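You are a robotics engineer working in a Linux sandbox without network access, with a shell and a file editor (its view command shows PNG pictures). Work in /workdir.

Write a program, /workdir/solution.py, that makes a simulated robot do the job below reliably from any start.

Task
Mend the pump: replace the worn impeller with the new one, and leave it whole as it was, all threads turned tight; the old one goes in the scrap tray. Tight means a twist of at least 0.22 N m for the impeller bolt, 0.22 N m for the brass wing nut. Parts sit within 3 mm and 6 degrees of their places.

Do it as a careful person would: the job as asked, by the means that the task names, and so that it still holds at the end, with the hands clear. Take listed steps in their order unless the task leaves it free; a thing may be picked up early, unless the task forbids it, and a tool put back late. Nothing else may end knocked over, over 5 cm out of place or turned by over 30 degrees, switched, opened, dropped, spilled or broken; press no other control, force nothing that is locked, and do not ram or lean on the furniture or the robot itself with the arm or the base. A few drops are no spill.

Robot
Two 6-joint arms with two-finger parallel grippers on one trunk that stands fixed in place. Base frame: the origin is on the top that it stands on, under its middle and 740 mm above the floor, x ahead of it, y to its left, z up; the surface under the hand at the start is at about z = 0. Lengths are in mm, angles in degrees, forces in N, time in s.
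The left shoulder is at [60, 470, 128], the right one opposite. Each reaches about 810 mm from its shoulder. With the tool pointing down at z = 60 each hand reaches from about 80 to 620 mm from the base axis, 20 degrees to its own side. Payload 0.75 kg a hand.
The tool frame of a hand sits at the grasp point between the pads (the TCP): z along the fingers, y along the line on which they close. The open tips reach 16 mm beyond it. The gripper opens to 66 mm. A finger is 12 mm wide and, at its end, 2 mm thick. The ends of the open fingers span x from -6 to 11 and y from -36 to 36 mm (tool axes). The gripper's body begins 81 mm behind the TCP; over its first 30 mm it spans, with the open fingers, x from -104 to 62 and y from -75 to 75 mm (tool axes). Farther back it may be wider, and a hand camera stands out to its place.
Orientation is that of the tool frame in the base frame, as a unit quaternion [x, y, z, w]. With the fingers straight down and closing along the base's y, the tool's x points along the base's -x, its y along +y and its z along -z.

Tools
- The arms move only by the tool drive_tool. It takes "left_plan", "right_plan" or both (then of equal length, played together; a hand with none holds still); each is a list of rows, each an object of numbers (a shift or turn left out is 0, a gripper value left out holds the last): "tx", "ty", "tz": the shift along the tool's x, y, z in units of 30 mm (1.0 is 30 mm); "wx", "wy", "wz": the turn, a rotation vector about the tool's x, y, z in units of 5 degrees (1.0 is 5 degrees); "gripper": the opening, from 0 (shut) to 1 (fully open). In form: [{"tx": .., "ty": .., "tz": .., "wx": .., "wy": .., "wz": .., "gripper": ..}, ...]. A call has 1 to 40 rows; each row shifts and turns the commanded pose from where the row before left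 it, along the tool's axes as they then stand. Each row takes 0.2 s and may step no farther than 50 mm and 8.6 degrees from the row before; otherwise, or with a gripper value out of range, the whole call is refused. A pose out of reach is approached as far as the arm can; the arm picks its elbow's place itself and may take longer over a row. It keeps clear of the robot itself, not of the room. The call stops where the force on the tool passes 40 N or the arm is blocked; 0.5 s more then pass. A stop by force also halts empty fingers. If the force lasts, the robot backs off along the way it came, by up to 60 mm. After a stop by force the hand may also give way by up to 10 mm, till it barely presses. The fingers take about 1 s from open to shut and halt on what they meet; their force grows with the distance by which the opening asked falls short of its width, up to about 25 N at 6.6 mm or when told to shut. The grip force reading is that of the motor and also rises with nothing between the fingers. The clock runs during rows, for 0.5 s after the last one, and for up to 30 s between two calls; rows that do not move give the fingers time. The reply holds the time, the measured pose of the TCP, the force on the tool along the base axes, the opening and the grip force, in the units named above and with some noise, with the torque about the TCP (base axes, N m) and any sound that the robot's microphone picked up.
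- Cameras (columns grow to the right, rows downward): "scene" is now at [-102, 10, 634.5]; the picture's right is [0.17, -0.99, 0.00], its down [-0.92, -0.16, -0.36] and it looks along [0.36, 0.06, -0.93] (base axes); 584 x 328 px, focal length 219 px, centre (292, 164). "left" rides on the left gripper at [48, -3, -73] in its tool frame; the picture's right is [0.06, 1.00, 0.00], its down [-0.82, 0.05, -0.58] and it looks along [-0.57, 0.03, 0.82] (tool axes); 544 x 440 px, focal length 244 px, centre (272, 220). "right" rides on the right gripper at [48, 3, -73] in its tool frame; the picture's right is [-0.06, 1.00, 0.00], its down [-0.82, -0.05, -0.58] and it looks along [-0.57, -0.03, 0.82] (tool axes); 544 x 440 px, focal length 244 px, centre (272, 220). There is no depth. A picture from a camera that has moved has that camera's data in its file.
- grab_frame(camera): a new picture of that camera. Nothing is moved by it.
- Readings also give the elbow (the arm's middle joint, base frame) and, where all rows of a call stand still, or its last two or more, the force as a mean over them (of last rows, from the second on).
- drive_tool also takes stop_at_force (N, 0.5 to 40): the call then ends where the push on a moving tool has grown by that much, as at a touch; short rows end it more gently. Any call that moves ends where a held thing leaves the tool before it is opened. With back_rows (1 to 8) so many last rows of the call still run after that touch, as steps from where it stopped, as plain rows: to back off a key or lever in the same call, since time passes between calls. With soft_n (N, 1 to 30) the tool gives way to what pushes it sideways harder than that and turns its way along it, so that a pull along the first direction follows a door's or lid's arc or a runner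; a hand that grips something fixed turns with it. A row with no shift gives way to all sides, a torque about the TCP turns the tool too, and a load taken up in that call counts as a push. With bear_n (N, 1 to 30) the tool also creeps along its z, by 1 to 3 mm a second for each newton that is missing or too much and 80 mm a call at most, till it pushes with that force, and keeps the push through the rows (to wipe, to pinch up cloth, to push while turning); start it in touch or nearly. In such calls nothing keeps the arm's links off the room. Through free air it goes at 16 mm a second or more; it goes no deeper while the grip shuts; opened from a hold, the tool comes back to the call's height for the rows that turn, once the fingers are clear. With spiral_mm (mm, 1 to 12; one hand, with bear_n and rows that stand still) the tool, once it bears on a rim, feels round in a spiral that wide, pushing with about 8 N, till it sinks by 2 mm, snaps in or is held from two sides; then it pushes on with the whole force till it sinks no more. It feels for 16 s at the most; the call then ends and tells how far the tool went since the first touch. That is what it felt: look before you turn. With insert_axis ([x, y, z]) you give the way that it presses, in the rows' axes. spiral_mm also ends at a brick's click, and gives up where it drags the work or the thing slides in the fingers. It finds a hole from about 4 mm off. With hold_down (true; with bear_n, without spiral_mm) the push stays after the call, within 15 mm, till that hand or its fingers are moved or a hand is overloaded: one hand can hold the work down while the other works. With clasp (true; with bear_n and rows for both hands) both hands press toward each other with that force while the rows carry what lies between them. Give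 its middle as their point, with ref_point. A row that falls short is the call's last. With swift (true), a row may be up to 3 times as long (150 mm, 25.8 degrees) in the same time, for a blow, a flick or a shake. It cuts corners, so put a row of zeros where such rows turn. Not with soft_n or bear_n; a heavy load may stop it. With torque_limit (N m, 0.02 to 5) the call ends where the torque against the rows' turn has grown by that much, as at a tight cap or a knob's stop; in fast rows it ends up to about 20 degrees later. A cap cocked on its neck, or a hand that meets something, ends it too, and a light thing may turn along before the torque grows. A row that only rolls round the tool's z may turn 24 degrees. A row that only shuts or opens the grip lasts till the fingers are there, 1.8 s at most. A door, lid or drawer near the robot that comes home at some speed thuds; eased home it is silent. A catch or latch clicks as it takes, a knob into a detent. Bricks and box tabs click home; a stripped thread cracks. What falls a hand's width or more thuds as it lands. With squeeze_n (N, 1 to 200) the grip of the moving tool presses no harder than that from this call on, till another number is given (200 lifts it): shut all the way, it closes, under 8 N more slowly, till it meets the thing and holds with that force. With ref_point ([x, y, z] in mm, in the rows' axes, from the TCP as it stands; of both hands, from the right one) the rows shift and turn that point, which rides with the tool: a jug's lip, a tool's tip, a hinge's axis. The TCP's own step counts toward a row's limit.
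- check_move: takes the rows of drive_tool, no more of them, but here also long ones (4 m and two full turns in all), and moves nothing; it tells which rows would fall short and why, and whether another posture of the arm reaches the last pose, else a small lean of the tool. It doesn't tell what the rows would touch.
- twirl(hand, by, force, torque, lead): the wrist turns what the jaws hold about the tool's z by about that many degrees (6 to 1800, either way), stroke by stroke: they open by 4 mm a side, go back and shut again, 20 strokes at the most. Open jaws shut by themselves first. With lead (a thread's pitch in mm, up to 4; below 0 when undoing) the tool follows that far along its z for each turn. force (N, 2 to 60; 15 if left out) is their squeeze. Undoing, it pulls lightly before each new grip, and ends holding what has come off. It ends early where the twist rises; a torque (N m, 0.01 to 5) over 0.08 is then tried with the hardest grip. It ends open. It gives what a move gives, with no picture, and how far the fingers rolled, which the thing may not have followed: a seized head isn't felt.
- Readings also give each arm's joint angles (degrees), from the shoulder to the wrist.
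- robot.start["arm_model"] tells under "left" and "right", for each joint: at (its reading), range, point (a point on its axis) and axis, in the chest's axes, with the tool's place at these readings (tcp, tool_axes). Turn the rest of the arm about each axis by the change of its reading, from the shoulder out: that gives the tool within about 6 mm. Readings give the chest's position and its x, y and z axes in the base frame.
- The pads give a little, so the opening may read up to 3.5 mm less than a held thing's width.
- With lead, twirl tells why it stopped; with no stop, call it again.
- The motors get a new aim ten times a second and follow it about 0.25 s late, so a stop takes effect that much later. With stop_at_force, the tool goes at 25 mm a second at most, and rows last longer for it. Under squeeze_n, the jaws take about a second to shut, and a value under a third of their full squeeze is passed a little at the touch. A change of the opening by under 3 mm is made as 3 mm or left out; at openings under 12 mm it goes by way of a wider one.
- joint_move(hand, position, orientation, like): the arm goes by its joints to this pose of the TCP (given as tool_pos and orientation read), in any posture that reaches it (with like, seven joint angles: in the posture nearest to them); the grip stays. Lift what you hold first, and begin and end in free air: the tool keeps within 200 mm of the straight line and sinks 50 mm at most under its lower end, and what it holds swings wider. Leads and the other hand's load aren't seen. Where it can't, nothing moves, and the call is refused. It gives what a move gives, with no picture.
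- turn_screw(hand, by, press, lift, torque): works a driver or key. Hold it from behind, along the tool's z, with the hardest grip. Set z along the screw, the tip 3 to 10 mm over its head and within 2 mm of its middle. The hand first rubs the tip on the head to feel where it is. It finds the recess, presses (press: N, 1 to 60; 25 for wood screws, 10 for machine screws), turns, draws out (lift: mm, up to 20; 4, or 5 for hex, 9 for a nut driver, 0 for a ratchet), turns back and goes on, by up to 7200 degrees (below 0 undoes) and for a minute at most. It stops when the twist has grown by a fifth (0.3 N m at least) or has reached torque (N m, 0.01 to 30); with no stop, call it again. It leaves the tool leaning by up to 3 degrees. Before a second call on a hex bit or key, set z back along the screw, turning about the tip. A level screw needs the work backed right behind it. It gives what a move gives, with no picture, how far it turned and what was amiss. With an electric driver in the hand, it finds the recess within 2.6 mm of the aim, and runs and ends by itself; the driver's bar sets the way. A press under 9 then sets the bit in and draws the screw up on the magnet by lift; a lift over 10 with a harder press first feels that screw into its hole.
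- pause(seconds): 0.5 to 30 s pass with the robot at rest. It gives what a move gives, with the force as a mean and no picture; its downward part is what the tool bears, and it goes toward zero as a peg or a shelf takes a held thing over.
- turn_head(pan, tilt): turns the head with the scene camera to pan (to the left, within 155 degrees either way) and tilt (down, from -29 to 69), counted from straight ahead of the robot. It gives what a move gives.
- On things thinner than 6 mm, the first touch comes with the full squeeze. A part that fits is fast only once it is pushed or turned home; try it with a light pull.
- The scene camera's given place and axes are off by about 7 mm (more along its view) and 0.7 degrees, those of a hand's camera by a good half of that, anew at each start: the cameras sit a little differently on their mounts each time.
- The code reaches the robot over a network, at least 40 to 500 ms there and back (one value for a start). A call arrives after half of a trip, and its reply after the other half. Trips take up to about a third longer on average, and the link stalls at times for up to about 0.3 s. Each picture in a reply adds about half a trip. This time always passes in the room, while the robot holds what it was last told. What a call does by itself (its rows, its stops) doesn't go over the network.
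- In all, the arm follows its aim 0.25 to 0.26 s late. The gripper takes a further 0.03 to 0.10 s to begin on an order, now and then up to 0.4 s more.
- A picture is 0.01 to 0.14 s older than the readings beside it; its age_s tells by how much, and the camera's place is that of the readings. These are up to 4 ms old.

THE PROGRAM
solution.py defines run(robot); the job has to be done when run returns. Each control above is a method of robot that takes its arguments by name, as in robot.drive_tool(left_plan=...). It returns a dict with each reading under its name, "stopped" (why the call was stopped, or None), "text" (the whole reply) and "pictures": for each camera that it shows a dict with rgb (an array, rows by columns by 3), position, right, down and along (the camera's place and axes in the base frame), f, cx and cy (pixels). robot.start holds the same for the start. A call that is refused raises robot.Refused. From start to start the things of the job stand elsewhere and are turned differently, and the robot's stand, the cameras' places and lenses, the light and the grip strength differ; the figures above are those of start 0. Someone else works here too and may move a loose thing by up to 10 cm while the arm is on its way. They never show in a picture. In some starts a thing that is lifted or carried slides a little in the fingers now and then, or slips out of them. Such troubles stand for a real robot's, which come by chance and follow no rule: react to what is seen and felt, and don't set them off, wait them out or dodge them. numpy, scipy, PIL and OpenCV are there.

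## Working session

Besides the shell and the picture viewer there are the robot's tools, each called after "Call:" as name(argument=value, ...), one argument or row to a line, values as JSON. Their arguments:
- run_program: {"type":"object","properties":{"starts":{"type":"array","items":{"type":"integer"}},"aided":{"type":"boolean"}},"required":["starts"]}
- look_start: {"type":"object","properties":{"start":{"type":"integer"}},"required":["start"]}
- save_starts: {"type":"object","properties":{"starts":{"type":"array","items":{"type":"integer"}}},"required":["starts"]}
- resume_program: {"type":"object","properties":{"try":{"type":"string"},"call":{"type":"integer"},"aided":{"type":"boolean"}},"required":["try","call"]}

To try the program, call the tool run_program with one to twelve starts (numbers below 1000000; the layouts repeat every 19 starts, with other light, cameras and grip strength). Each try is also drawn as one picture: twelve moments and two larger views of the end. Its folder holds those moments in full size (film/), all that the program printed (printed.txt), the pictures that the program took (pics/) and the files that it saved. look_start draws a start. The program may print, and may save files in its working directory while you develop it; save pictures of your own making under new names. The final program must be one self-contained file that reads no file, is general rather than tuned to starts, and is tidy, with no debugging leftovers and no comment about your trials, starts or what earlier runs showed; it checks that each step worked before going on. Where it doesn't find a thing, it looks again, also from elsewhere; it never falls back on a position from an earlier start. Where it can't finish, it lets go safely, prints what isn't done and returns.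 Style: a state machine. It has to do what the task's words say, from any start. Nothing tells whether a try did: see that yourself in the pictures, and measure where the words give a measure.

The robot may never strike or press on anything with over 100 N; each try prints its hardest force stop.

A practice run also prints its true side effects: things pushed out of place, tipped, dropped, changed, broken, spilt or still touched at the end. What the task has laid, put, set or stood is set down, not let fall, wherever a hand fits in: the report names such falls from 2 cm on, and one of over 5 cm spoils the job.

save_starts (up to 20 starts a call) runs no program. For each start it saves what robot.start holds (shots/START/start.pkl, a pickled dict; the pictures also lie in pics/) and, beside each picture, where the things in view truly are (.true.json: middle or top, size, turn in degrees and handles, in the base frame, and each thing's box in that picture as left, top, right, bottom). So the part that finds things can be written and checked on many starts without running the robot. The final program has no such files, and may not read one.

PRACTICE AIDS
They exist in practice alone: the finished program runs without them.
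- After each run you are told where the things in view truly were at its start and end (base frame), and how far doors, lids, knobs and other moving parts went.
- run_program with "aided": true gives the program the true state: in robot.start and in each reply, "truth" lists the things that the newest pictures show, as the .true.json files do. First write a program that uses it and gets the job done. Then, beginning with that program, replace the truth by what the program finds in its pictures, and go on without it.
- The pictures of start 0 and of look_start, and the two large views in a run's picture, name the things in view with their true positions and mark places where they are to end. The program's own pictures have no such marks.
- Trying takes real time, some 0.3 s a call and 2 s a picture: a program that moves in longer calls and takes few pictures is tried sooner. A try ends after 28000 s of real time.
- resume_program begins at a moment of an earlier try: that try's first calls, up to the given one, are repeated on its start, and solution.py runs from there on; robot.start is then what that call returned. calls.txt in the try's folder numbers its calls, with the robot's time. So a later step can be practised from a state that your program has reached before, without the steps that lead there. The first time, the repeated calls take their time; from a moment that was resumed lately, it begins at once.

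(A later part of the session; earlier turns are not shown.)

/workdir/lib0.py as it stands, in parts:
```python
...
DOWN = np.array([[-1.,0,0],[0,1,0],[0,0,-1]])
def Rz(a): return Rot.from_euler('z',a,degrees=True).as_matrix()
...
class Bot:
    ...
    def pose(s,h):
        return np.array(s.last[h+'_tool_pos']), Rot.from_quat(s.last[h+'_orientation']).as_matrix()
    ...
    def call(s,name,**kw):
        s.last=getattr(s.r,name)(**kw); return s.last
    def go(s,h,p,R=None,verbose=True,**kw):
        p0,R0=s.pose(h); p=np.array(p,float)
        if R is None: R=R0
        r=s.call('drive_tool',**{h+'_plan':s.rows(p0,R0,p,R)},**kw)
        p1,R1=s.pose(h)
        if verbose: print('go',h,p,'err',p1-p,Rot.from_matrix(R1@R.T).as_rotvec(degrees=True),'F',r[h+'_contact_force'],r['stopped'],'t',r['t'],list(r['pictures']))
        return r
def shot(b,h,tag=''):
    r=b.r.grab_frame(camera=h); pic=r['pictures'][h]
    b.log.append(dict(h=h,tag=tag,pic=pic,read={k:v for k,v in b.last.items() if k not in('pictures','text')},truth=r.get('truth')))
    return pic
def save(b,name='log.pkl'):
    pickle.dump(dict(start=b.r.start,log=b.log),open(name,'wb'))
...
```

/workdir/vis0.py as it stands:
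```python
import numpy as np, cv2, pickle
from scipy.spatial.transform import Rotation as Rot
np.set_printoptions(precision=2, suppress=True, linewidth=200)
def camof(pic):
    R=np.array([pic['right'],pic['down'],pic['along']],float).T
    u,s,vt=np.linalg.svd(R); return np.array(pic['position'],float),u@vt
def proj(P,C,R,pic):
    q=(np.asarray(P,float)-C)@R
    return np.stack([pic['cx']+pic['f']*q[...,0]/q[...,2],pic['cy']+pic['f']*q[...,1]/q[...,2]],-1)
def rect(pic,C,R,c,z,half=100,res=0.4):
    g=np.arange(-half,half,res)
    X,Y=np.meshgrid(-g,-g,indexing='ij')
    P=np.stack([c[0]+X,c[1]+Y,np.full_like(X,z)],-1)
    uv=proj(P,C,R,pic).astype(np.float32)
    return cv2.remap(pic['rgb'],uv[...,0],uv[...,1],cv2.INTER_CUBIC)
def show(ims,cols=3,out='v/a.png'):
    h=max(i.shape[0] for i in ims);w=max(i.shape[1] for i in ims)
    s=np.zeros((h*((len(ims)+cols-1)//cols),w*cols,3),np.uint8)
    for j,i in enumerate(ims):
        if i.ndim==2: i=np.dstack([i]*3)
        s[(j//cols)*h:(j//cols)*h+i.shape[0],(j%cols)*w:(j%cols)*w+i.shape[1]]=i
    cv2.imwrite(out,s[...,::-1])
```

View /workdir/v/a.png

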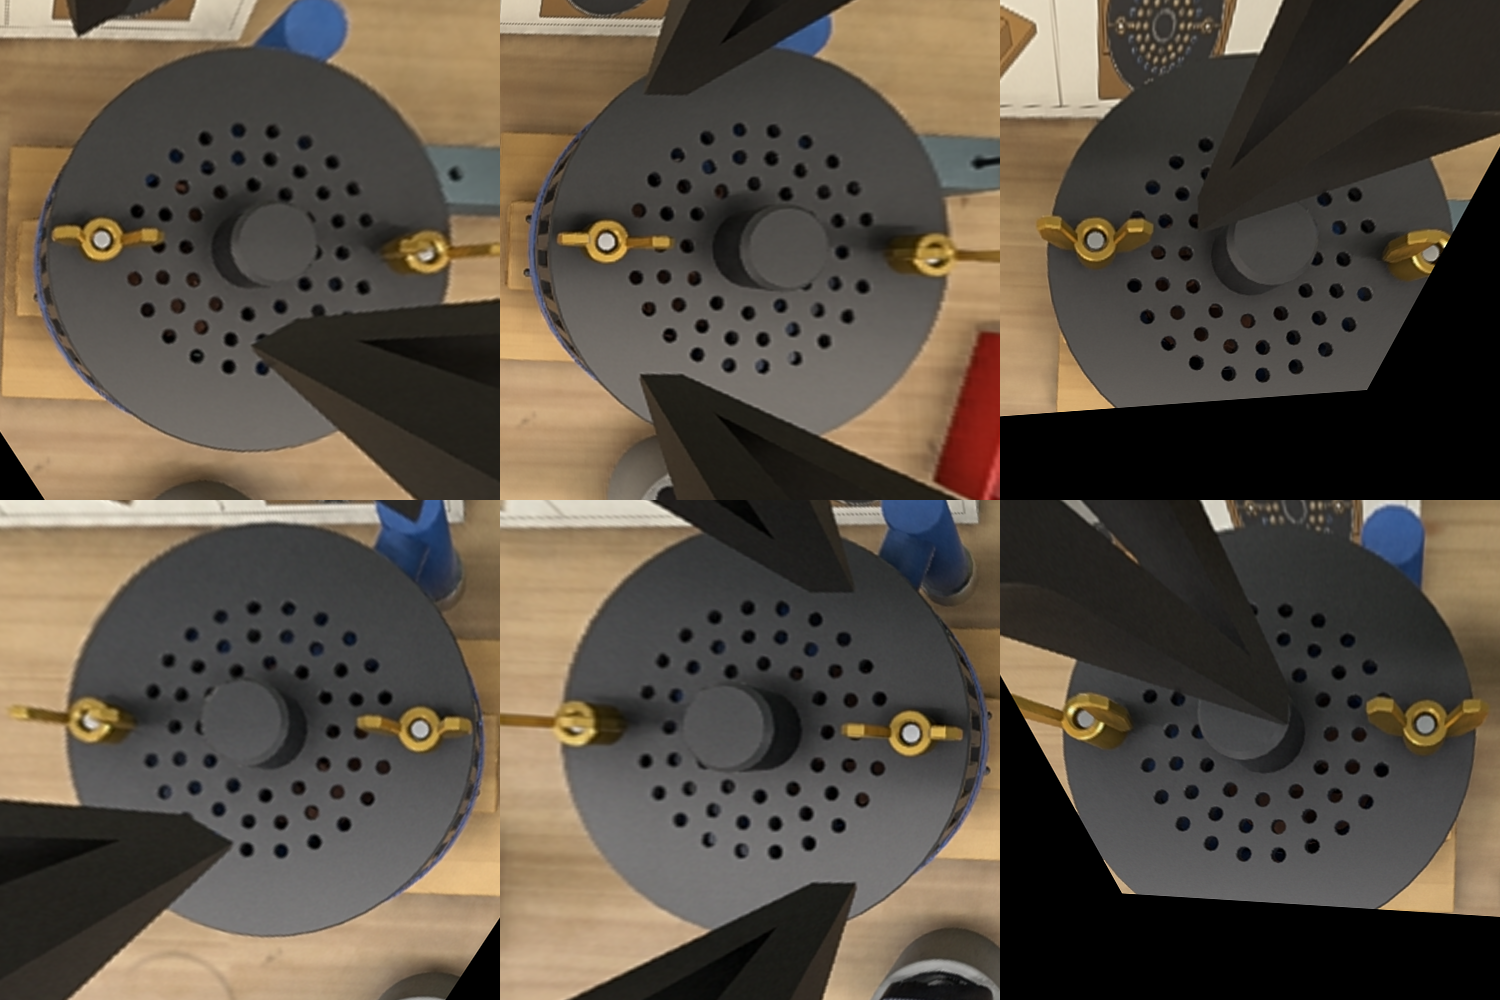

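```bash
cd /workdir; python3 -c "
from vis0 import *
from scipy import ndimage as ni
from scipy.optimize import least_squares
d=pickle.load(open('runs/004_start14/log.pkl','rb'))
for k in [1,16]:
    pic=d['log'][k]['pic'];C,R=camof(pic)
    g=rect(pic,C,R,(190,50),142).astype(np.float32).mean(2)
    bg=cv2.medianBlur(g.astype(np.uint8),41).astype(float)
    m=(g<0.65*bg)
    lab,n=ni.label(m); P=[]
    for i in range(1,n+1):
        yy,xx=np.nonzero(lab==i)
        if 70<len(yy)<220 and np.ptp(yy)<18 and np.ptp(xx)<18: P.append((100-yy.mean()*.4,100-xx.mean()*.4,len(yy)))
    P=np.array(P); print(len(P),np.sqrt(np.median(P[:,2])/np.pi)*.4)
    c0=(P[:,:2].max(0)+P[:,:2].min(0))/2
    def res(x):
        r=np.hypot(*(P[:,:2]-x[:2]).T); return np.min(np.abs(r[:,None]-x[2:]),1)
    x=least_squares(res,[*c0,27,38,49],loss='soft_l1').x; print(x)
    q=P[:,:2]-x[:2]; r=np.hypot(*q.T); a=np.degrees(np.arctan2(q[:,1],q[:,0]))
    for rr in x[2:]: print(np.sort(a[abs(r-rr)<3]).round(1))
"
```

```text
54 2.7408234736913393
[18.66 -9.9  28.24 48.17 67.9 ]
[-105.4  -53.8  -26.3    1.3   60.9]
[-171.7 -157.7 -133.6   78.9  149.5]
[-109.9  -98.4   46.6  129.8  141.3  152.7  164.1  175.8]
50 2.8367012395961315
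[ 8.14 -4.85 26.38 37.58 48.99]
[-152.7 -122.5  -91.9  -61.2  -30.9   -1.    28.4  148.4  177.8]
[-172.3 -152.5 -132.5 -112.3  -71.3  -51.   -30.9  -11.2    8.7   28.5   48.    68.5   88.4  108.5  128.5  148.3  168.1]
[-174.  -157.8 -141.5 -125.1 -108.5  -75.1  -58.4  -41.8  -25.5   -9.1    6.9   23.    39.    55.3   71.8  104.9  121.3  137.6  153.4  169.9]
```

```bash
cd /workdir; cat >> vis0.py <<'EOF'

def circle(r,z,n,c=(0,0),sign=0,a0=0,a1=360):
    a=np.radians(a0+(np.arange(n)+.5)*(a1-a0)/n)
    P=np.stack([c[0]+r*np.cos(a),c[1]+r*np.sin(a),np.full(n,float(z))],1)
    N=np.stack([np.cos(a),np.sin(a),np.zeros(n)],1)
    T=np.stack([-np.sin(a),np.cos(a),np.zeros(n)],1)
    return np.hstack([P,T,N,np.full((n,1),sign)])
def holes(rr=(26.4,37.6,49)):
    H=[]
    for r,n in zip(rr,(12,18,22)):
        for i in range(n):
            if n==22 and i%11==0: continue
            a=2*np.pi*i/n+np.pi/2; H.append((r*np.cos(a),r*np.sin(a)))
    return np.array(H)
def strainer(rr=(26.4,37.6,49),rh=2.75,R=82):
    return np.vstack([circle(rh,0,8,c,1) for c in holes(rr)]+[circle(R,0,120,sign=1)])
def prep(pic,s=0.7):
    return cv2.GaussianBlur(np.log(pic['rgb'].astype(np.float32)+12),(0,0),s)
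def samp(img,uv):
    sh=uv.shape[:-1]; uv=uv.reshape(-1,sh[-1],2).astype(np.float32)
    return cv2.remap(img,uv[...,0]-.5,uv[...,1]-.5,cv2.INTER_LINEAR,borderMode=cv2.BORDER_REPLICATE).reshape(*sh,-1)
def pn(M,p,Ro,C,R,pic):
    P=M[:,:3]@Ro.T+p
    uv=proj(P,C,R,pic); t=proj(P+.05*M[:,3:6]@Ro.T,C,R,pic)-uv; o=proj(P+.05*M[:,6:9]@Ro.T,C,R,pic)-uv
    n=np.stack([t[:,1],-t[:,0]],1); n/=np.linalg.norm(n,axis=1,keepdims=True)+1e-12
    n*=np.where((n*o).sum(1)<0,-1,1)[:,None]
    return P,uv,n
def edges(img,uv,n,sign,w,thr=0.03):
    s=np.arange(-w-1,w+1.01,.5)
    v=samp(img,uv[:,None]+n[:,None]*s[None,:,None])
    d=v[:,2:]-v[:,:-2]; s=s[1:-1]
    g=np.where(sign[:,None]!=0,sign[:,None]*d.mean(2),np.sqrt((d**2).mean(2)))
    pk=(g[:,1:-1]>=g[:,2:])&(g[:,1:-1]>g[:,:-2])
    k=np.argmax(np.where(pk,g[:,1:-1]*np.exp(-.5*(s[1:-1]/w)**2),0),1)+1; i=np.arange(len(g))
    a,b,c=g[i,k-1],g[i,k],g[i,k+1]
    off=s[k]+.25*(a-c)/np.minimum(a-2*b+c,-1e-6)
    ok=pk[i,k-1]&(b>thr)&(uv[:,0]>3)&(uv[:,0]<img.shape[1]-3)&(uv[:,1]>3)&(uv[:,1]<img.shape[0]-3)
    return off,ok
def refine(M,p,Ro,C,R,pic,img,ws=(4,3,2,2,1.5,1.5),sp=30,sr=5):
    p0,R0=p.copy(),Ro.copy()
    for w in ws:
        P,uv,n=pn(M,p,Ro,C,R,pic)
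        off,ok=edges(img,uv,n,M[:,9],w)
        J=[]
        for e in np.eye(3): J.append(((proj(P+.01*e,C,R,pic)-uv)*n).sum(1)/.01)
        for e in np.eye(3): J.append(((proj(P+.01*np.pi/180*np.cross(e,P-p),C,R,pic)-uv)*n).sum(1)/.01)
        J=np.array(J).T; x=np.zeros(6)
        L=np.diag(1/np.array([sp]*3+[sr]*3)**2); x0=np.r_[p0-p,Rot.from_matrix(R0@Ro.T).as_rotvec(degrees=True)]
        for _ in range(6):
            wt=ok/(1+((off-J@x)/(w/4))**2)**2
            x=np.linalg.solve(J.T@(J*wt[:,None])+L,J.T@(wt*off)+L@x0)
        p=p+x[:3]; Ro=Rot.from_rotvec(x[3:],degrees=True).as_matrix()@Ro
    r=off-J@x
    return p,Ro,ok&(abs(r)<.7),r,uv+n*off[:,None],n
def coarse(M,p,Ro,C,R,pic,img,span=24,step=1.5,zs=(-12,-6,0,6,12),yaws=(-3,0,3)):
    gx=cv2.Sobel(img,cv2.CV_32F,1,0).mean(2)/8; gy=cv2.Sobel(img,cv2.CV_32F,0,1).mean(2)/8
    G=np.dstack([gx,gy]); best=(-1,)
    g=np.arange(-span,span+.1,step); D=np.stack(np.meshgrid(g,g,[0]),-1).reshape(-1,3)
    for z in zs:
      for y in yaws:
        Ry=Rot.from_euler('z',y,degrees=True).as_matrix()@Ro
        P,uv,n=pn(M,p+[0,0,z],Ry,C,R,pic)
        v=(samp(G,proj(P[None]+D[:,None],C,R,pic))*n).sum(2)
        sc=np.clip(np.where(M[:,9]!=0,v*M[:,9],abs(v)),-.1,.1).mean(1); k=sc.argmax()
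        if sc[k]>best[0]: best=(sc[k],p+[0,0,z]+D[k],Ry)
    return best
EOF
cat > t1.py <<'EOF'
from vis0 import *
import sys
M=strainer()
for st in (14,2,15):
    d=pickle.load(open(f'runs/004_start{st}/log.pkl','rb'))
    c=[t for t in d['start']['truth'] if t['name']=='pump strainer'][0]['centre']; c=np.array([c[0],c[1],142.])
    for k,e in enumerate(d['log']):
        pic=e['pic'];C,R=camof(pic); img=prep(pic)
        sc,p,Ro=coarse(M[::2],c,np.eye(3),C,R,pic,prep(pic,1.2))
        p,Ro,ok,r,uv,n=refine(M,p,Ro,C,R,pic,img)
        e['fit']=(p,Ro,ok,uv,n)
        tcp=np.array(e['read'][e['h']+'_tool_pos']); true=Ro.T@(tcp-p)+c
        if st==14 or ok.sum()<200: print(st,k,e['h'],'%.3f'%sc,ok.sum(),'%.2f'%r[ok].std(),'tcp err',true-tcp,'rot',-Rot.from_matrix(Ro).as_rotvec(degrees=True))
    pickle.dump(d,open(f'v/fit{st}.pkl','wb'))
EOF
time python3 t1.py
```

```text
14 0 left 0.082 341 0.33 tcp err [-3.92  2.83  0.77] rot [-0.8  -0.05  2.22]
14 1 left 0.077 384 0.26 tcp err [-2.95  3.84  3.06] rot [-0.35  0.58  2.21]
14 2 left 0.074 391 0.24 tcp err [-2.87  3.98  2.82] rot [-0.27  0.68  2.24]
14 3 left 0.066 305 0.29 tcp err [-2.67  1.39  1.91] rot [-0.13  0.24  2.37]
14 4 left 0.064 308 0.30 tcp err [-0.89  0.65  2.67] rot [0.34 0.52 2.25]
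14 5 left 0.061 289 0.29 tcp err [0.65 0.66 2.52] rot [0.52 0.95 2.3 ]
14 6 left 0.057 279 0.27 tcp err [-2.05  5.43  3.09] rot [-0.05  0.85  2.24]
14 7 left 0.080 385 0.26 tcp err [-2.82  2.6   2.94] rot [-0.08  0.56  2.21]
14 8 left 0.079 410 0.28 tcp err [-2.52  1.66  2.87] rot [0.03 0.64 2.18]
14 9 left 0.084 409 0.28 tcp err [-1.6  -0.38  2.83] rot [0.3  0.56 2.21]
14 10 left 0.063 339 0.26 tcp err [-2.98  3.33  2.06] rot [-0.37  1.02  2.26]
14 11 left 0.054 294 0.25 tcp err [-2.99  4.08  1.78] rot [-0.62  1.33  2.21]
14 12 left 0.075 362 0.24 tcp err [-2.84  3.48  3.44] rot [-0.21  0.19  2.01]
14 13 left 0.072 336 0.26 tcp err [-3.02  4.63  4.13] rot [-0.34  0.52  2.02]
14 14 left 0.078 390 0.25 tcp err [-2.94  3.95  3.63] rot [-0.15  0.66  2.19]
14 15 right 0.079 336 0.32 tcp err [-6.97  3.33 -4.33] rot [ 1.85 -0.3   1.84]
14 16 right 0.076 365 0.24 tcp err [-6.02  3.   -2.06] rot [ 1.06 -0.01  1.78]
14 17 right 0.075 349 0.26 tcp err [-6.04  2.75 -2.43] rot [1.07 0.1  1.48]
14 18 right 0.055 284 0.25 tcp err [-5.83  3.36 -2.65] rot [1.3  0.38 1.76]
14 19 right 0.058 342 0.29 tcp err [-4.93  4.28 -2.64] rot [1.47 0.38 1.63]
14 20 right 0.062 310 0.30 tcp err [-4.13  4.19 -2.59] rot [1.69 0.34 1.62]
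14 21 right 0.060 287 0.30 tcp err [-5.35  1.92 -2.73] rot [ 0.95 -0.1   1.78]
14 22 right 0.077 386 0.27 tcp err [-5.61  4.02 -2.65] rot [1.09 0.35 1.75]
14 23 right 0.073 377 0.26 tcp err [-6.16  3.45 -2.59] rot [1.13 0.24 1.7 ]
14 24 right 0.067 349 0.27 tcp err [-5.12  4.45 -2.31] rot [1.47 0.44 1.72]
14 25 right 0.067 324 0.26 tcp err [-5.78  3.1  -1.38] rot [ 0.97 -0.16  1.64]
14 26 right 0.056 278 0.29 tcp err [-6.23  2.65 -1.4 ] rot [ 1.19 -0.81  1.47]
14 27 right 0.077 314 0.27 tcp err [-6.66  1.93 -4.  ] rot [1.65 0.27 1.7 ]
14 28 right 0.080 305 0.28 tcp err [-7.2   1.29 -3.37] rot [ 1.81 -0.3   1.81]
14 29 right 0.078 374 0.23 tcp err [-6.03  2.99 -2.32] rot [1.06 0.05 1.68]
real	1m5.636s
user	0m40.417s
sys	0m9.296s
```

```bash
cd /workdir; export OMP_NUM_THREADS=1 OPENBLAS_NUM_THREADS=1; cat >> vis0.py <<'EOF'
def fk(am,q):
    R=np.eye(3);t=np.zeros(3);A=[];P=[]
    for i in (0,1,3,4,5,6):
        a=np.array(am['axis'][i]);a=a/np.linalg.norm(a);p=np.array(am['point'][i])+[0,0,128]
        A.append(R@a);P.append(R@p+t)
        Ri=Rot.from_rotvec(a*(q[i]-am['at'][i]),degrees=True).as_matrix()
        t=R@(p-Ri@p)+t;R=R@Ri
    return R@(np.array(am['tcp'])+[0,0,128])+t,R@np.array(am['tool_axes']).T,np.array(A),np.array(P)
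EOF
cat > t2.py <<'EOF'
from vis0 import *
from scipy.optimize import least_squares
for st in (14,2,15):
    d=pickle.load(open(f'v/fit{st}.pkl','rb'))
    c=[t for t in d['start']['truth'] if t['name']=='pump strainer'][0]['centre']; c=np.array([c[0],c[1],142.])
    for h in ('left','right'):
        E=[e for e in d['log'] if e['h']==h]; am=d['start']['arm_model'][h]
        rows=[];ys=[];mt=[]
        for e in E:
            pic=e['pic'];C,R=camof(pic);p,Ro=e['fit'][:2]
            q=e['read'][h+'_joint angles']; tp,tR,A,P=fk(am,q)
            tcp=np.array(e['read'][h+'_tool_pos']);Rt=Rot.from_quat(e['read'][h+'_orientation']).as_matrix()
            mt.append(np.r_[Rt.T@(C-tcp),(Rt.T@R).T.ravel(),tp-tcp])
            y=np.r_[Ro.T@(tcp-p)+c-tcp,-Rot.from_matrix(Ro).as_rotvec(degrees=True)]
            k=np.pi/180
            J=[np.r_[k*np.cross(a,tcp-pp),a] for a,pp in zip(A,P)]
            J+=[np.r_[Rt[:,i],0,0,0] for i in range(3)]+[np.r_[k*np.cross(Rt[:,i],tcp-C),Rt[:,i]] for i in range(3)]
            J+=[np.r_[np.eye(3)[i],0,0,0] for i in range(3)]
            rows.append(np.array(J).T);ys.append(y)
        if st==14: np.set_printoptions(precision=4);print(np.mean(mt,0),np.std(mt,0)[-3:]);np.set_printoptions(precision=2)
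        W=np.tile([1/.3]*3+[1/.15]*3,len(E)); J=np.vstack(rows);y=np.concatenate(ys)
        L=np.diag(1/np.array([2]*6+[3]*3+[.4]*3+[.5]*3))
        x=np.linalg.lstsq(np.vstack([J*W[:,None],L]),np.r_[y*W,np.zeros(15)],rcond=None)[0]
        r=(y-J@x).reshape(-1,6)
        print(st,h,'mean err',y.reshape(-1,6).mean(0));print('    joints',x[:6],'cam',x[6:12],x[12:],'res',r.std(0))
        if st==2: 
            for e,rr in zip(E,r): print('        ',rr,e['read'][h+'_contact_force'])
EOF
time python3 t2.py
```

```text
[ 47.3819  -2.8121 -73.2334   0.0598   0.9982  -0.0008  -0.8168   0.0485  -0.5748  -0.5738   0.035    0.8183  -0.0408  -0.0439  -0.0225] [0.2384 0.2031 0.2861]
14 left mean err [-2.43  2.81  2.7  -0.15  0.62  2.21]
    joints [-0.42 -0.17 -0.07  0.73  0.59  1.73] cam [ 1.28 -3.06 -1.39 -0.19 -0.36 -0.04] [ 0.26  1.12 -0.36] res [0.32 0.73 0.75 0.21 0.18 0.05]
[ 47.2958   2.5223 -74.2159  -0.0595   0.9982  -0.      -0.8164  -0.0486  -0.5755  -0.5744  -0.0342   0.8178   0.0999  -0.0011   0.0011] [0.235  0.1949 0.243 ]
14 right mean err [-5.87  3.11 -2.63  1.32  0.06  1.69]
    joints [ 0.33 -0.81  0.92  0.43 -1.63 -1.28] cam [-0.11  1.46  3.72 -0.01  0.32 -0.05] [-1.15 -0.18 -0.7 ] res [0.54 0.52 0.59 0.27 0.2  0.07]
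2 left mean err [-0.35  5.2   6.43 -0.36  1.42 -0.17]
    joints [-0.4  -0.35 -0.01  1.37  0.03 -0.64] cam [ 1.93  3.44 -4.6   0.03  0.64 -0.02] [0.28 1.99 0.08] res [0.42 0.66 1.26 0.34 0.17 0.06]
         [ 0.48 -0.24  1.61  0.33  0.16  0.04] [3.9, -11.8, 6.1]
         [ 0.15  0.19  0.81  0.1   0.08 -0.  ] [2.0, -5.3, -0.8]
         [-0.15  0.24  0.37 -0.03 -0.03  0.  ] [-0.7, -0.6, 2.3]
         [ 0.05 -0.2  -1.67 -0.25 -0.19  0.01] [-1.6, 5.3, 0.0]
         [ 0.05  0.21 -0.47 -0.14  0.15 -0.12] [-3.0, 8.5, -2.9]
         [-0.14  0.34 -1.8  -0.35 -0.22 -0.05] [3.0, -8.1, 3.3]
         [-0.83 -0.05 -2.41 -1.09 -0.06 -0.03] [0.3, -1.5, -2.6]
         [-0.19 -0.31  0.12  0.06  0.19 -0.05] [-3.2, 10.1, -2.4]
         [-0.27 -1.28  0.24  0.39  0.08  0.05] [-3.9, 12.6, -4.9]
         [-0.26 -1.17 -1.33  0.17 -0.42  0.06] [0.5, -3.2, -0.3]
         [-0.12  0.13  0.17 -0.    0.17  0.  ] [1.7, -7.5, -1.4]
         [-0.03  0.28  0.19 -0.05  0.03  0.12] [2.4, -6.6, 1.5]
         [ 0.54  0.89  1.43  0.19  0.13 -0.08] [-3.3, 10.4, -5.2]
         [ 1.05  1.48  1.88  0.07  0.19 -0.05] [3.7, -10.1, 4.7]
         [-0.23  0.22  0.88  0.08 -0.01  0.05] [-3.4, 7.1, -2.5]
2 right mean err [  1.84   0.3  -10.2   -1.42  -1.07   2.38]
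    joints [ 0.3   0.21  0.16 -1.33  0.64 -2.14] cam [-2.93  0.69  7.87  0.03  0.05 -0.11] [-0.06  0.55  0.21] res [0.2  0.36 0.77 0.16 0.2  0.08]
         [ 0.16  0.3   1.35 -0.21  0.1   0.1 ] [0.1, 1.4, 4.3]
         [-0.1  -0.04  0.45 -0.01  0.03  0.05] [2.0, 11.3, -0.1]
         [-0.15 -0.08  0.07 -0.01 -0.05 -0.04] [2.0, 8.7, 0.2]
         [ 0.21 -0.   -0.27 -0.01  0.08  0.02] [-0.3, -7.2, -6.3]
         [ 0.11 -0.03 -0.42 -0.15  0.22 -0.06] [3.3, 8.0, 4.5]
         [-0.21 -0.11 -2.17  0.34 -0.68  0.07] [1.8, 6.3, 4.6]
         [-0.02  0.13 -0.46  0.27  0.1  -0.07] [-4.7, -16.5, -5.6]
         [ 0.12  0.51 -0.2  -0.11  0.11  0.02] [1.7, 4.1, 5.2]
         [ 0.21  0.36 -0.01 -0.04  0.16  0.07] [3.6, 17.9, 4.4]
         [-0.12  0.49 -0.15 -0.32  0.08 -0.06] [-0.1, -3.1, -4.0]
         [ 0.14  0.26 -0.23  0.03 -0.03 -0.07] [3.3, 15.9, 3.5]
         [ 0.33 -0.3   0.04  0.07 -0.1  -0.2 ] [2.4, 11.9, 2.6]
         [-0.05 -0.82  0.76  0.   -0.01  0.08] [-5.4, -15.1, -7.9]
         [-0.48 -0.58  0.96  0.15 -0.08  0.07] [3.4, 16.0, 6.7]
         [-0.17  0.12  0.36 -0.06 -0.09 -0.01] [-3.5, -15.0, -6.5]
15 left mean err [-2.19 -1.82  2.6  -1.13  0.66 -0.58]
    joints [ 0.26 -0.22 -0.05  0.65 -0.79 -0.33] cam [-0.91  3.12 -1.02  0.37  0.31 -0.03] [-1.03  1.23 -0.19] res [0.24 0.8  0.86 0.21 0.13 0.06]
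15 right mean err [-6.34 -7.64  9.89  1.92  4.57  0.61]
    joints [-1.88 -1.25  0.59  5.13  0.3  -2.32] cam [ 3.92  0.56 -3.86  0.11 -0.1  -0.11] [ 0.34 -1.38  0.07] res [0.42 0.4  0.67 0.12 0.12 0.06]
real	0m1.875s
user	0m0.679s
sys	0m0.232s
```

```bash
cd /workdir; export OMP_NUM_THREADS=1 OPENBLAS_NUM_THREADS=1; cat > t3.py <<'EOF'
from vis0 import *
# shape + intrinsics from free per-image poses
def build(x):
    rr=(x[0],x[1],49.); M=strainer(rr,x[2],x[3]); M[-120:,2]=x[4]; return M
x0=np.array([26.4,37.6,2.75,82,0,1,0,0,0])
def res(x,e,dp):
    pic=dict(e['pic']);pic['f']*=x[5];pic['cx']+=x[6];pic['cy']+=x[7]
    C,R=camof(pic);p,Ro,ok,uv,n=e['fit']
    P=build(x)[:,:3]@(Rot.from_rotvec(dp[3:],degrees=True).as_matrix()@Ro).T+p+dp[:3]
    u=proj(P,C,R,pic)-[pic['cx'],pic['cy']]; u=u*(1+x[8]*(u**2).sum(1,keepdims=True)/pic['f']**2)+[pic['cx'],pic['cy']]
    return ((u-uv)*n).sum(1)[ok]
for st in (14,2,15):
  d=pickle.load(open(f'v/fit{st}.pkl','rb'))
  for h in ('left','right'):
    H=np.zeros((9,9));g=np.zeros(9)
    for e in d['log']:
        if e['h']!=h: continue
        r=res(x0,e,np.zeros(6))
        A=np.array([(res(x0+1e-3*np.eye(9)[i],e,np.zeros(6))-r)/1e-3 for i in range(9)]).T
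        B=np.array([(res(x0,e,1e-3*np.eye(6)[i])-r)/1e-3 for i in range(6)]).T
        Q,_=np.linalg.qr(B);A=A-Q@(Q.T@A);r=r-Q@(Q.T@r)
        H+=A.T@A;g+=A.T@r
    np.set_printoptions(precision=3)
    print(st,h,x0-np.linalg.solve(H,g),'   fixed intr',x0[:5]-np.linalg.solve(H[:5,:5],g[:5]))
EOF
time python3 t3.py
```

```text
14 left [26.538 37.74   2.707 82.522  0.01   1.005  0.065  1.401 -0.   ]    fixed intr [26.537 37.739  2.708 82.514 -0.007]
14 right [26.527 37.719  2.655 82.5   -0.128  1.003 -0.381  0.757 -0.001]    fixed intr [26.528 37.72   2.655 82.477 -0.114]
2 left [26.531 37.734  2.783 82.63   0.033  1.008 -0.069  2.136 -0.003]    fixed intr [26.535 37.737  2.783 82.62  -0.02 ]
2 right [26.535 37.716  2.789 82.381  0.282  0.994  0.505 -0.309 -0.002]    fixed intr [26.533 37.715  2.789 82.408  0.162]
15 left [26.539 37.757  2.665 82.336  0.054  0.999 -0.241  0.19   0.001]    fixed intr [26.534 37.753  2.665 82.366  0.015]
15 right [26.548 37.756  2.765 82.384  0.283  0.995  0.085 -0.321 -0.002]    fixed intr [26.547 37.756  2.765 82.389  0.224]
real	0m6.212s
user	0m3.960s
sys	0m0.109s
```

```bash
cd /workdir; export OMP_NUM_THREADS=1; python3 -c "
from vis0 import *
ims=[]
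for st,h in ((0,'right'),(4,'left')):
    d=pickle.load(open(f'shots/{st}/start.pkl','rb')); pic=d['pictures'][h]
    im=(255*(pic['rgb']/255.)**.5).astype(np.uint8)
    S=3
    im=cv2.resize(im[120:440],None,fx=S,fy=S,interpolation=cv2.INTER_CUBIC)
    C,R=camof(pic);t=np.array(d[h+'_tool_pos']);Rt=Rot.from_quat(d[h+'_orientation']).as_matrix()
    for y in (-33,33):
      for x in (-6,0,6):
        for z in (16,0):
            u=(proj(t+Rt@[x,y,z],C,R,pic)-[0,120])*S
            cv2.circle(im,(int(u[0]),int(u[1])),3,(255,0,0) if z else (0,255,0),-1)
    ims.append(im[:600])
show(ims,1)
"
```

```text
(no output)
```

View /workdir/v/a.png

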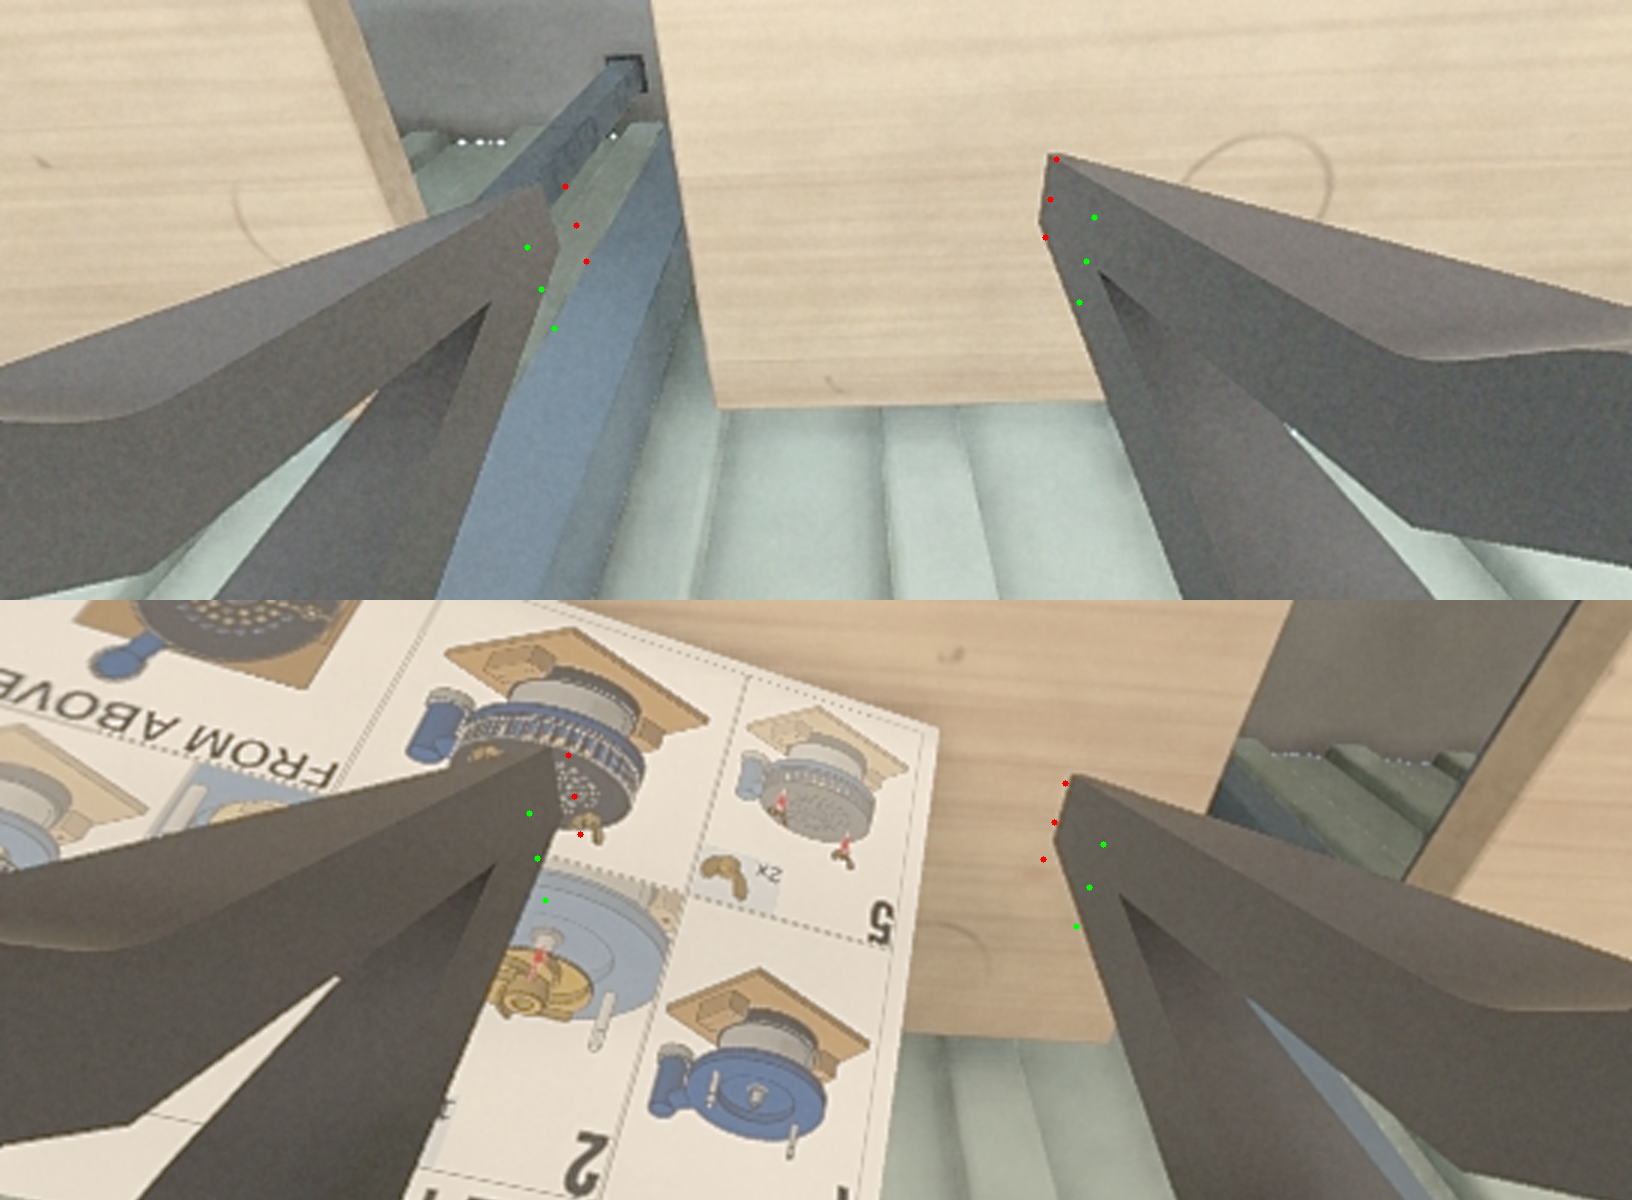

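```bash
cd /workdir; sed -i "s/verbose=True/verbose=False/" lib0.py; cat > solution.py <<'EOF'
import sys; sys.path.insert(0,'/workdir')
from lib0 import *
def run(robot):
    b=Bot(robot)
    b.go('right',[330,-300,250],Rz(0)@DOWN); b.go('left',[200,250,250],Rz(0)@DOWN)
    b.go('right',[380,-300,70],Rz(60)@DOWN); b.go('left',[150,330,70],Rz(-90)@DOWN)
    for g in (1,.75,.5,.25,0):
        b.call('drive_tool',left_plan=[dict(gripper=g),{},{}],right_plan=[dict(gripper=g),{},{}])
        shot(b,'left');shot(b,'right')
    save(b)
EOF
```

```text
(no output)
```

Call:
run_program(
  starts=[14,2,15],
)

```text
start 14: the program ran to its end; ended at 19 s after 19 calls; force stops 0; side effects: none; picture: runs/005_start14/film.png
truly, at the start (base frame, mm): new impeller middle [122.0, -127.0, 10.0], turned -100.0 degrees; pump strainer middle [190.0, 50.0, 134.0], turned -90.0 degrees; brass wing nut middle [190.0, 112.0, 154.0], turned -90.0 degrees; brass wing nut middle [190.0, -12.0, 154.0], turned -90.0 degrees; worn impeller middle [190.0, 50.0, 108.0], turned -90.0 degrees; scrap tray top [63.0, -282.0, 4.0], turned 75.0 degrees; yellow hex key middle [259.0, -186.0, 62.0], turned 0.0 degrees; leaflet middle [446.0, 203.0, 133.0], turned -88.0 degrees; scrap tray middle [63.0, -282.0, 15.0], turned -105.0 degrees
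truly, at the end (base frame, mm): new impeller middle [122.0, -127.0, 10.0], turned -100.0 degrees; pump strainer middle [190.0, 50.0, 134.0], turned -90.0 degrees; brass wing nut middle [190.0, 112.0, 154.0], turned -90.0 degrees; brass wing nut middle [190.0, -12.0, 154.0], turned -90.0 degrees; worn impeller middle [190.0, 50.0, 108.0], turned -90.0 degrees; scrap tray top [63.0, -282.0, 4.0], turned 75.0 degrees; yellow hex key middle [259.0, -186.0, 62.0], turned 0.0 degrees; leaflet middle [446.0, 203.0, 133.0], turned -88.0 degrees; scrap tray middle [63.0, -282.0, 15.0], turned -105.0 degrees

start 2: the program ran to its end; ended at 23 s after 19 calls; force stops 0; side effects: none; picture: runs/005_start2/film.png
truly, at the start (base frame, mm): new impeller middle [185.0, -94.0, 10.0], turned 157.0 degrees; pump strainer middle [190.0, 50.0, 134.0], turned -90.0 degrees; brass wing nut middle [190.0, 112.0, 154.0], turned -90.0 degrees; brass wing nut middle [190.0, -12.0, 154.0], turned -90.0 degrees; worn impeller middle [190.0, 50.0, 108.0], turned -90.0 degrees; scrap tray top [123.0, -233.0, 4.0], turned 93.0 degrees; yellow hex key middle [259.0, -186.0, 62.0], turned 0.0 degrees; scrap tray middle [123.0, -233.0, 15.0], turned -87.0 degrees; leaflet middle [480.0, 330.0, 133.0], turned -99.0 degrees
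truly, at the end (base frame, mm): new impeller middle [185.0, -94.0, 10.0], turned 157.0 degrees; pump strainer middle [190.0, 50.0, 134.0], turned -90.0 degrees; brass wing nut middle [190.0, 112.0, 154.0], turned -90.0 degrees; brass wing nut middle [190.0, -12.0, 154.0], turned -90.0 degrees; worn impeller middle [190.0, 50.0, 108.0], turned -90.0 degrees; scrap tray top [123.0, -233.0, 4.0], turned 93.0 degrees; yellow hex key middle [259.0, -186.0, 62.0], turned 0.0 degrees; scrap tray middle [123.0, -233.0, 15.0], turned -87.0 degrees; leaflet middle [480.0, 330.0, 133.0], turned -99.0 degrees

start 15: the program ran to its end; ended at 21 s after 19 calls; force stops 0; side effects: none; picture: runs/005_start15/film.png
truly, at the start (base frame, mm): new impeller middle [48.0, -120.0, 10.0], turned -85.0 degrees; pump strainer middle [190.0, 0.0, 134.0], turned -90.0 degrees; brass wing nut middle [190.0, 62.0, 154.0], turned -90.0 degrees; brass wing nut middle [190.0, -62.0, 154.0], turned -90.0 degrees; worn impeller middle [190.0, 0.0, 108.0], turned -90.0 degrees; scrap tray top [44.0, -265.0, 4.0], turned 95.0 degrees; yellow hex key middle [259.0, -236.0, 62.0], turned 0.0 degrees; scrap tray middle [44.0, -265.0, 15.0], turned -85.0 degrees; leaflet middle [464.0, 80.0, 133.0], turned -98.0 degrees
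truly, at the end (base frame, mm): new impeller middle [48.0, -120.0, 10.0], turned -85.0 degrees; pump strainer middle [190.0, 0.0, 134.0], turned -90.0 degrees; brass wing nut middle [190.0, 62.0, 154.0], turned -90.0 degrees; brass wing nut middle [190.0, -62.0, 154.0], turned -90.0 degrees; worn impeller middle [190.0, 0.0, 108.0], turned -90.0 degrees; scrap tray top [44.0, -265.0, 4.0], turned 95.0 degrees; yellow hex key middle [259.0, -236.0, 62.0], turned 0.0 degrees; scrap tray middle [44.0, -265.0, 15.0], turned -85.0 degrees; leaflet middle [464.0, 80.0, 133.0], turned -98.0 degrees
```

```bash
cd /workdir; export OMP_NUM_THREADS=1; python3 -c "
from vis0 import *
d=pickle.load(open('runs/005_start14/log.pkl','rb'))
ims=[]
for k in (0,4,8):
    e=d['log'][k]; print(e['read']['left_opening']); ims.append((255*(e['pic']['rgb']/255.)**.6).astype(np.uint8))
show(ims)
"
```

```text
66.0
33.0
0.0
```

View /workdir/v/a.png

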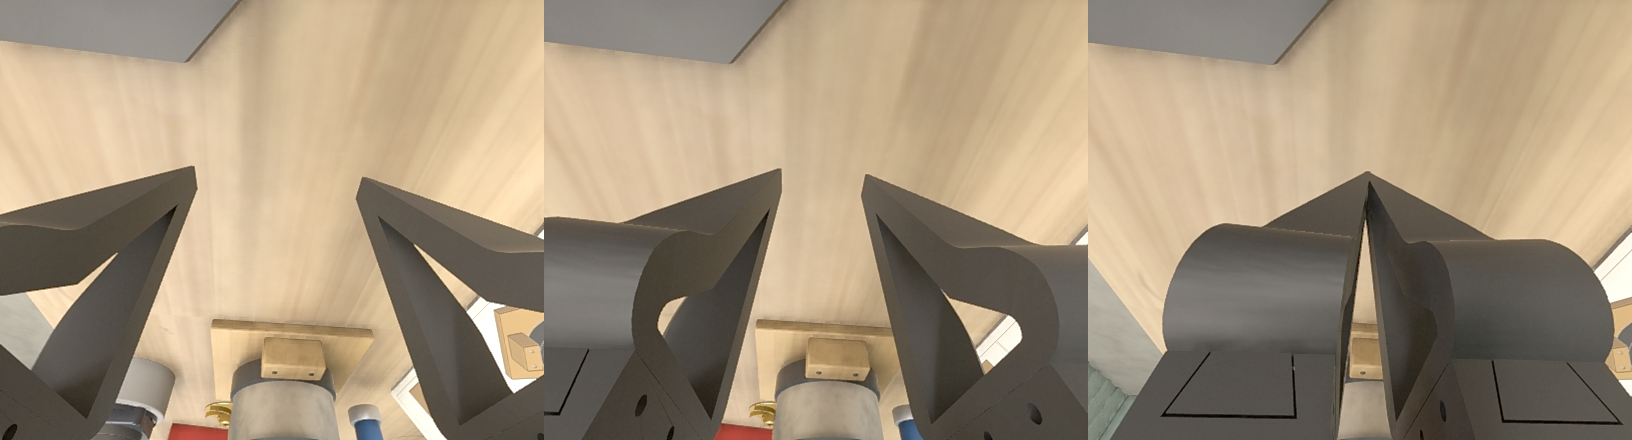

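```bash
cd /workdir; export OMP_NUM_THREADS=1; cat > t4.py <<'EOF'
from vis0 import *
from scipy.optimize import least_squares
def seg(a,b,n,out,sign=1,t0=0,t1=1):
    a,b=np.array(a,float),np.array(b,float);t=np.linspace(t0,t1,n)[:,None];d=(b-a)/np.linalg.norm(b-a)
    return np.hstack([a+t*(b-a),np.tile(d,(n,1)),np.tile(out,(n,1)),np.full((n,1),sign)])
def fingers(op,g):
    M=[]
    for s in (1,-1):
        y=op/2
        M+=[seg((g[0],s*(y+g[7]),g[2]),(g[1],s*(y+g[7]),g[2]),10,(0,-s,1),1,.2,.8),
            seg((g[0],s*(y+g[7]),g[2]),(g[3],s*(y+g[7]),-24),24,(-1,-s,0),1,.06,1),
            seg((g[1],s*(y+g[4]),g[2]),(g[5],s*(y+g[6]),-14),24,(1,0,0),1,.08,1)]
    return np.vstack(M)
def mount(e):
    pic=e['pic'];C,R=camof(pic);h=e['h']
    tcp=np.array(e['read'][h+'_tool_pos']);Rt=Rot.from_quat(e['read'][h+'_orientation']).as_matrix()
    return Rt.T@(C-tcp),Rt.T@R
if __name__=='__main__':
  g0=np.array([-5,5,16,-6,1,16,12,0.])
  obs=[]
  for si,st in enumerate((14,2,15)):
    d=pickle.load(open(f'runs/005_start{st}/log.pkl','rb'))
    for hi,h in enumerate(('left','right')):
      for e in [e for e in d['log'] if e['h']==h][:3]:
        pic=e['pic'];C,R=mount(e);op=e['read'][h+'_opening']
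        gr=cv2.GaussianBlur(pic['rgb'].astype(np.float32).mean(2),(0,0),.6)
        from scipy import ndimage as ni
        up=cv2.resize(gr,None,fx=4,fy=4,interpolation=cv2.INTER_LINEAR)
        bg=np.median(gr[100:140,200:340]); fg=np.percentile(gr[200:300],20)
        m=(up<(bg+fg)/2).astype(np.uint8); m[:140*4]=0
        cs,_=cv2.findContours(m,cv2.RETR_EXTERNAL,cv2.CHAIN_APPROX_NONE)
        pts=(np.vstack([c[:,0] for c in cs])+.5)/4
        out=[]
        for s in (1,-1):
            tip=proj([0,s*op/2,16],C,R,pic)
            q=pts[np.linalg.norm(pts-tip,axis=1)<30]
            inner=-s
            A=q[np.argmax(inner*q[:,0]*.6-q[:,1])];B=q[np.argmax(inner*q[:,0]+.05*q[:,1])]
            def line(P):
                c=P.mean(0);n=np.linalg.svd(P-c)[2][1];return np.r_[n,-n@c]
            dA=pts-A; 
            L3=line(pts[(np.linalg.norm(dA,axis=1)>6)&(np.linalg.norm(dA,axis=1)<70)&(dA[:,0]*s>1.2*abs(dA[:,1]))])
            q=pts[(dA[:,1]>3)&(dA[:,1]<16)&(abs(dA[:,0])<6)]; L2=line(q)
            q=pts[(dA[:,1]>28)&(dA[:,1]<90)&(dA[:,0]*s>-8)&(dA[:,0]*s<.45*dA[:,1])]
            q=np.array([q[q[:,1]==v][np.argmin(s*q[q[:,1]==v][:,0])] for v in np.unique(q[:,1])]); L1=line(q)
            out.append([L1,L2,L3])
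            obs.append((si*2+hi,s,op,C,R,pic,[L1,L2,L3]))
  pickle.dump(obs,open('v/fobs.pkl','wb'))
  # tip corners in the nominal-camera tool frame
  for k in range(6):
    for s in (1,-1):
      res=[]
      for i,j in ((1,2),(0,1)):
        O=[o for o in obs if o[0]==k and o[1]==s]
        uv=[np.cross(o[6][i],o[6][j]) for o in O]; uv=[u[:2]/u[2] for u in uv]
        f=lambda x: np.concatenate([proj(x+[0,s*o[2]/2,0],o[3],o[4],o[5])-u for o,u in zip(O,uv)])
        r=least_squares(f,[0,0,16]); res.append((r.x,abs(r.fun).max()))
      print(k,s,'A',res[0][0],'%.2f'%res[0][1],'B',res[1][0],'%.2f'%res[1][1])
EOF
python3 t4.py
```

```text
0 1 A [ 8.28  2.97 16.21] 0.50 B [-2.35  3.07 16.8 ] 0.82
0 -1 A [ 9.14  2.74 15.34] 0.44 B [-1.45  2.58 16.1 ] 0.22
1 1 A [ 8.51 -1.57 12.54] 0.34 B [-1.89 -1.61 12.6 ] 0.16
1 -1 A [ 9.19 -1.34 10.55] 0.52 B [-0.51 -1.85 11.97] 3.60
2 1 A [ 5.63 -3.   19.95] 0.24 B [-5.27 -2.82 20.47] 0.18
2 -1 A [ 6.41 -3.49 18.54] 0.20 B [-2.91 -2.97 17.14] 0.77
3 1 A [12.88 -1.33  5.42] 0.37 B [ 2.04 -1.11  6.13] 1.25
3 -1 A [12.34 -1.37  6.37] 0.36 B [ 2.18 -1.4   6.65] 1.22
4 1 A [10.03 -2.89 14.9 ] 0.36 B [-0.24 -2.78 14.89] 0.60
4 -1 A [ 9.41 -3.04 15.89] 0.22 B [-0.66 -2.86 15.7 ] 0.42
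5 1 A [ 5.46 -0.7  19.49] 0.32 B [-4.42 -0.98 18.57] 0.43
5 -1 A [ 6.09 -0.77 18.18] 0.34 B [-3.96 -0.56 17.69] 0.26
```

```bash
cd /workdir; cat > solution.py <<'EOF'
import sys; sys.path.insert(0,'/workdir')
from lib0 import *
def run(robot):
    b=Bot(robot); h='left'
    p,R=b.pose(h); L=[]
    def cmd(p1,R1,extra=0):
        nonlocal p,R
        r=b.call('drive_tool',left_plan=b.rows(p,R,p1,R1)+[{}]*extra); p,R=p1,R1
        L.append((p,R,{k:v for k,v in r.items() if k not in('pictures','text')}))
    cmd(np.array([190,112,215.]),Rz(-60)@DOWN)
    for ax in range(3):
        for s in [1]*8+[-1]*12+[1]*4:
            cmd(p+np.eye(3)[ax]*s*1.5,R)
    for ax in range(3):
        for s in [1]*6+[-1]*9+[1]*3:
            cmd(p,Rot.from_rotvec(np.eye(3)[ax]*s*.5,degrees=True).as_matrix()@R)
    rng=np.random.default_rng(0); p0,R0=p,R
    for i in range(30):
        cmd(p0+rng.normal(size=3)*8,Rot.from_rotvec(rng.normal(size=3)*1.5,degrees=True).as_matrix()@R0)
        cmd(p,R,2)
    pickle.dump((robot.start,L),open('log.pkl','wb'))
EOF
```

```text
(no output)
```

Call:
run_program(
  starts=[14],
)

```text
start 14: the program ran to its end; ended at 180 s after 187 calls; force stops 0; side effects: none; picture: runs/006_start14/film.png
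truly, at the start (base frame, mm): new impeller middle [122.0, -127.0, 10.0], turned -100.0 degrees; pump strainer middle [190.0, 50.0, 134.0], turned -90.0 degrees; brass wing nut middle [190.0, 112.0, 154.0], turned -90.0 degrees; brass wing nut middle [190.0, -12.0, 154.0], turned -90.0 degrees; worn impeller middle [190.0, 50.0, 108.0], turned -90.0 degrees; scrap tray top [63.0, -282.0, 4.0], turned 75.0 degrees; yellow hex key middle [259.0, -186.0, 62.0], turned 0.0 degrees; leaflet middle [446.0, 203.0, 133.0], turned -88.0 degrees; scrap tray middle [63.0, -282.0, 15.0], turned -105.0 degrees
truly, at the end (base frame, mm): new impeller middle [122.0, -127.0, 10.0], turned -100.0 degrees; pump strainer middle [190.0, 50.0, 134.0], turned -90.0 degrees; brass wing nut middle [190.0, -12.0, 154.0], turned -90.0 degrees; worn impeller middle [190.0, 50.0, 108.0], turned -90.0 degrees; scrap tray top [63.0, -282.0, 4.0], turned 75.0 degrees; yellow hex key middle [259.0, -186.0, 62.0], turned 0.0 degrees; leaflet middle [446.0, 203.0, 133.0], turned -88.0 degrees; scrap tray middle [63.0, -282.0, 15.0], turned -105.0 degrees
```

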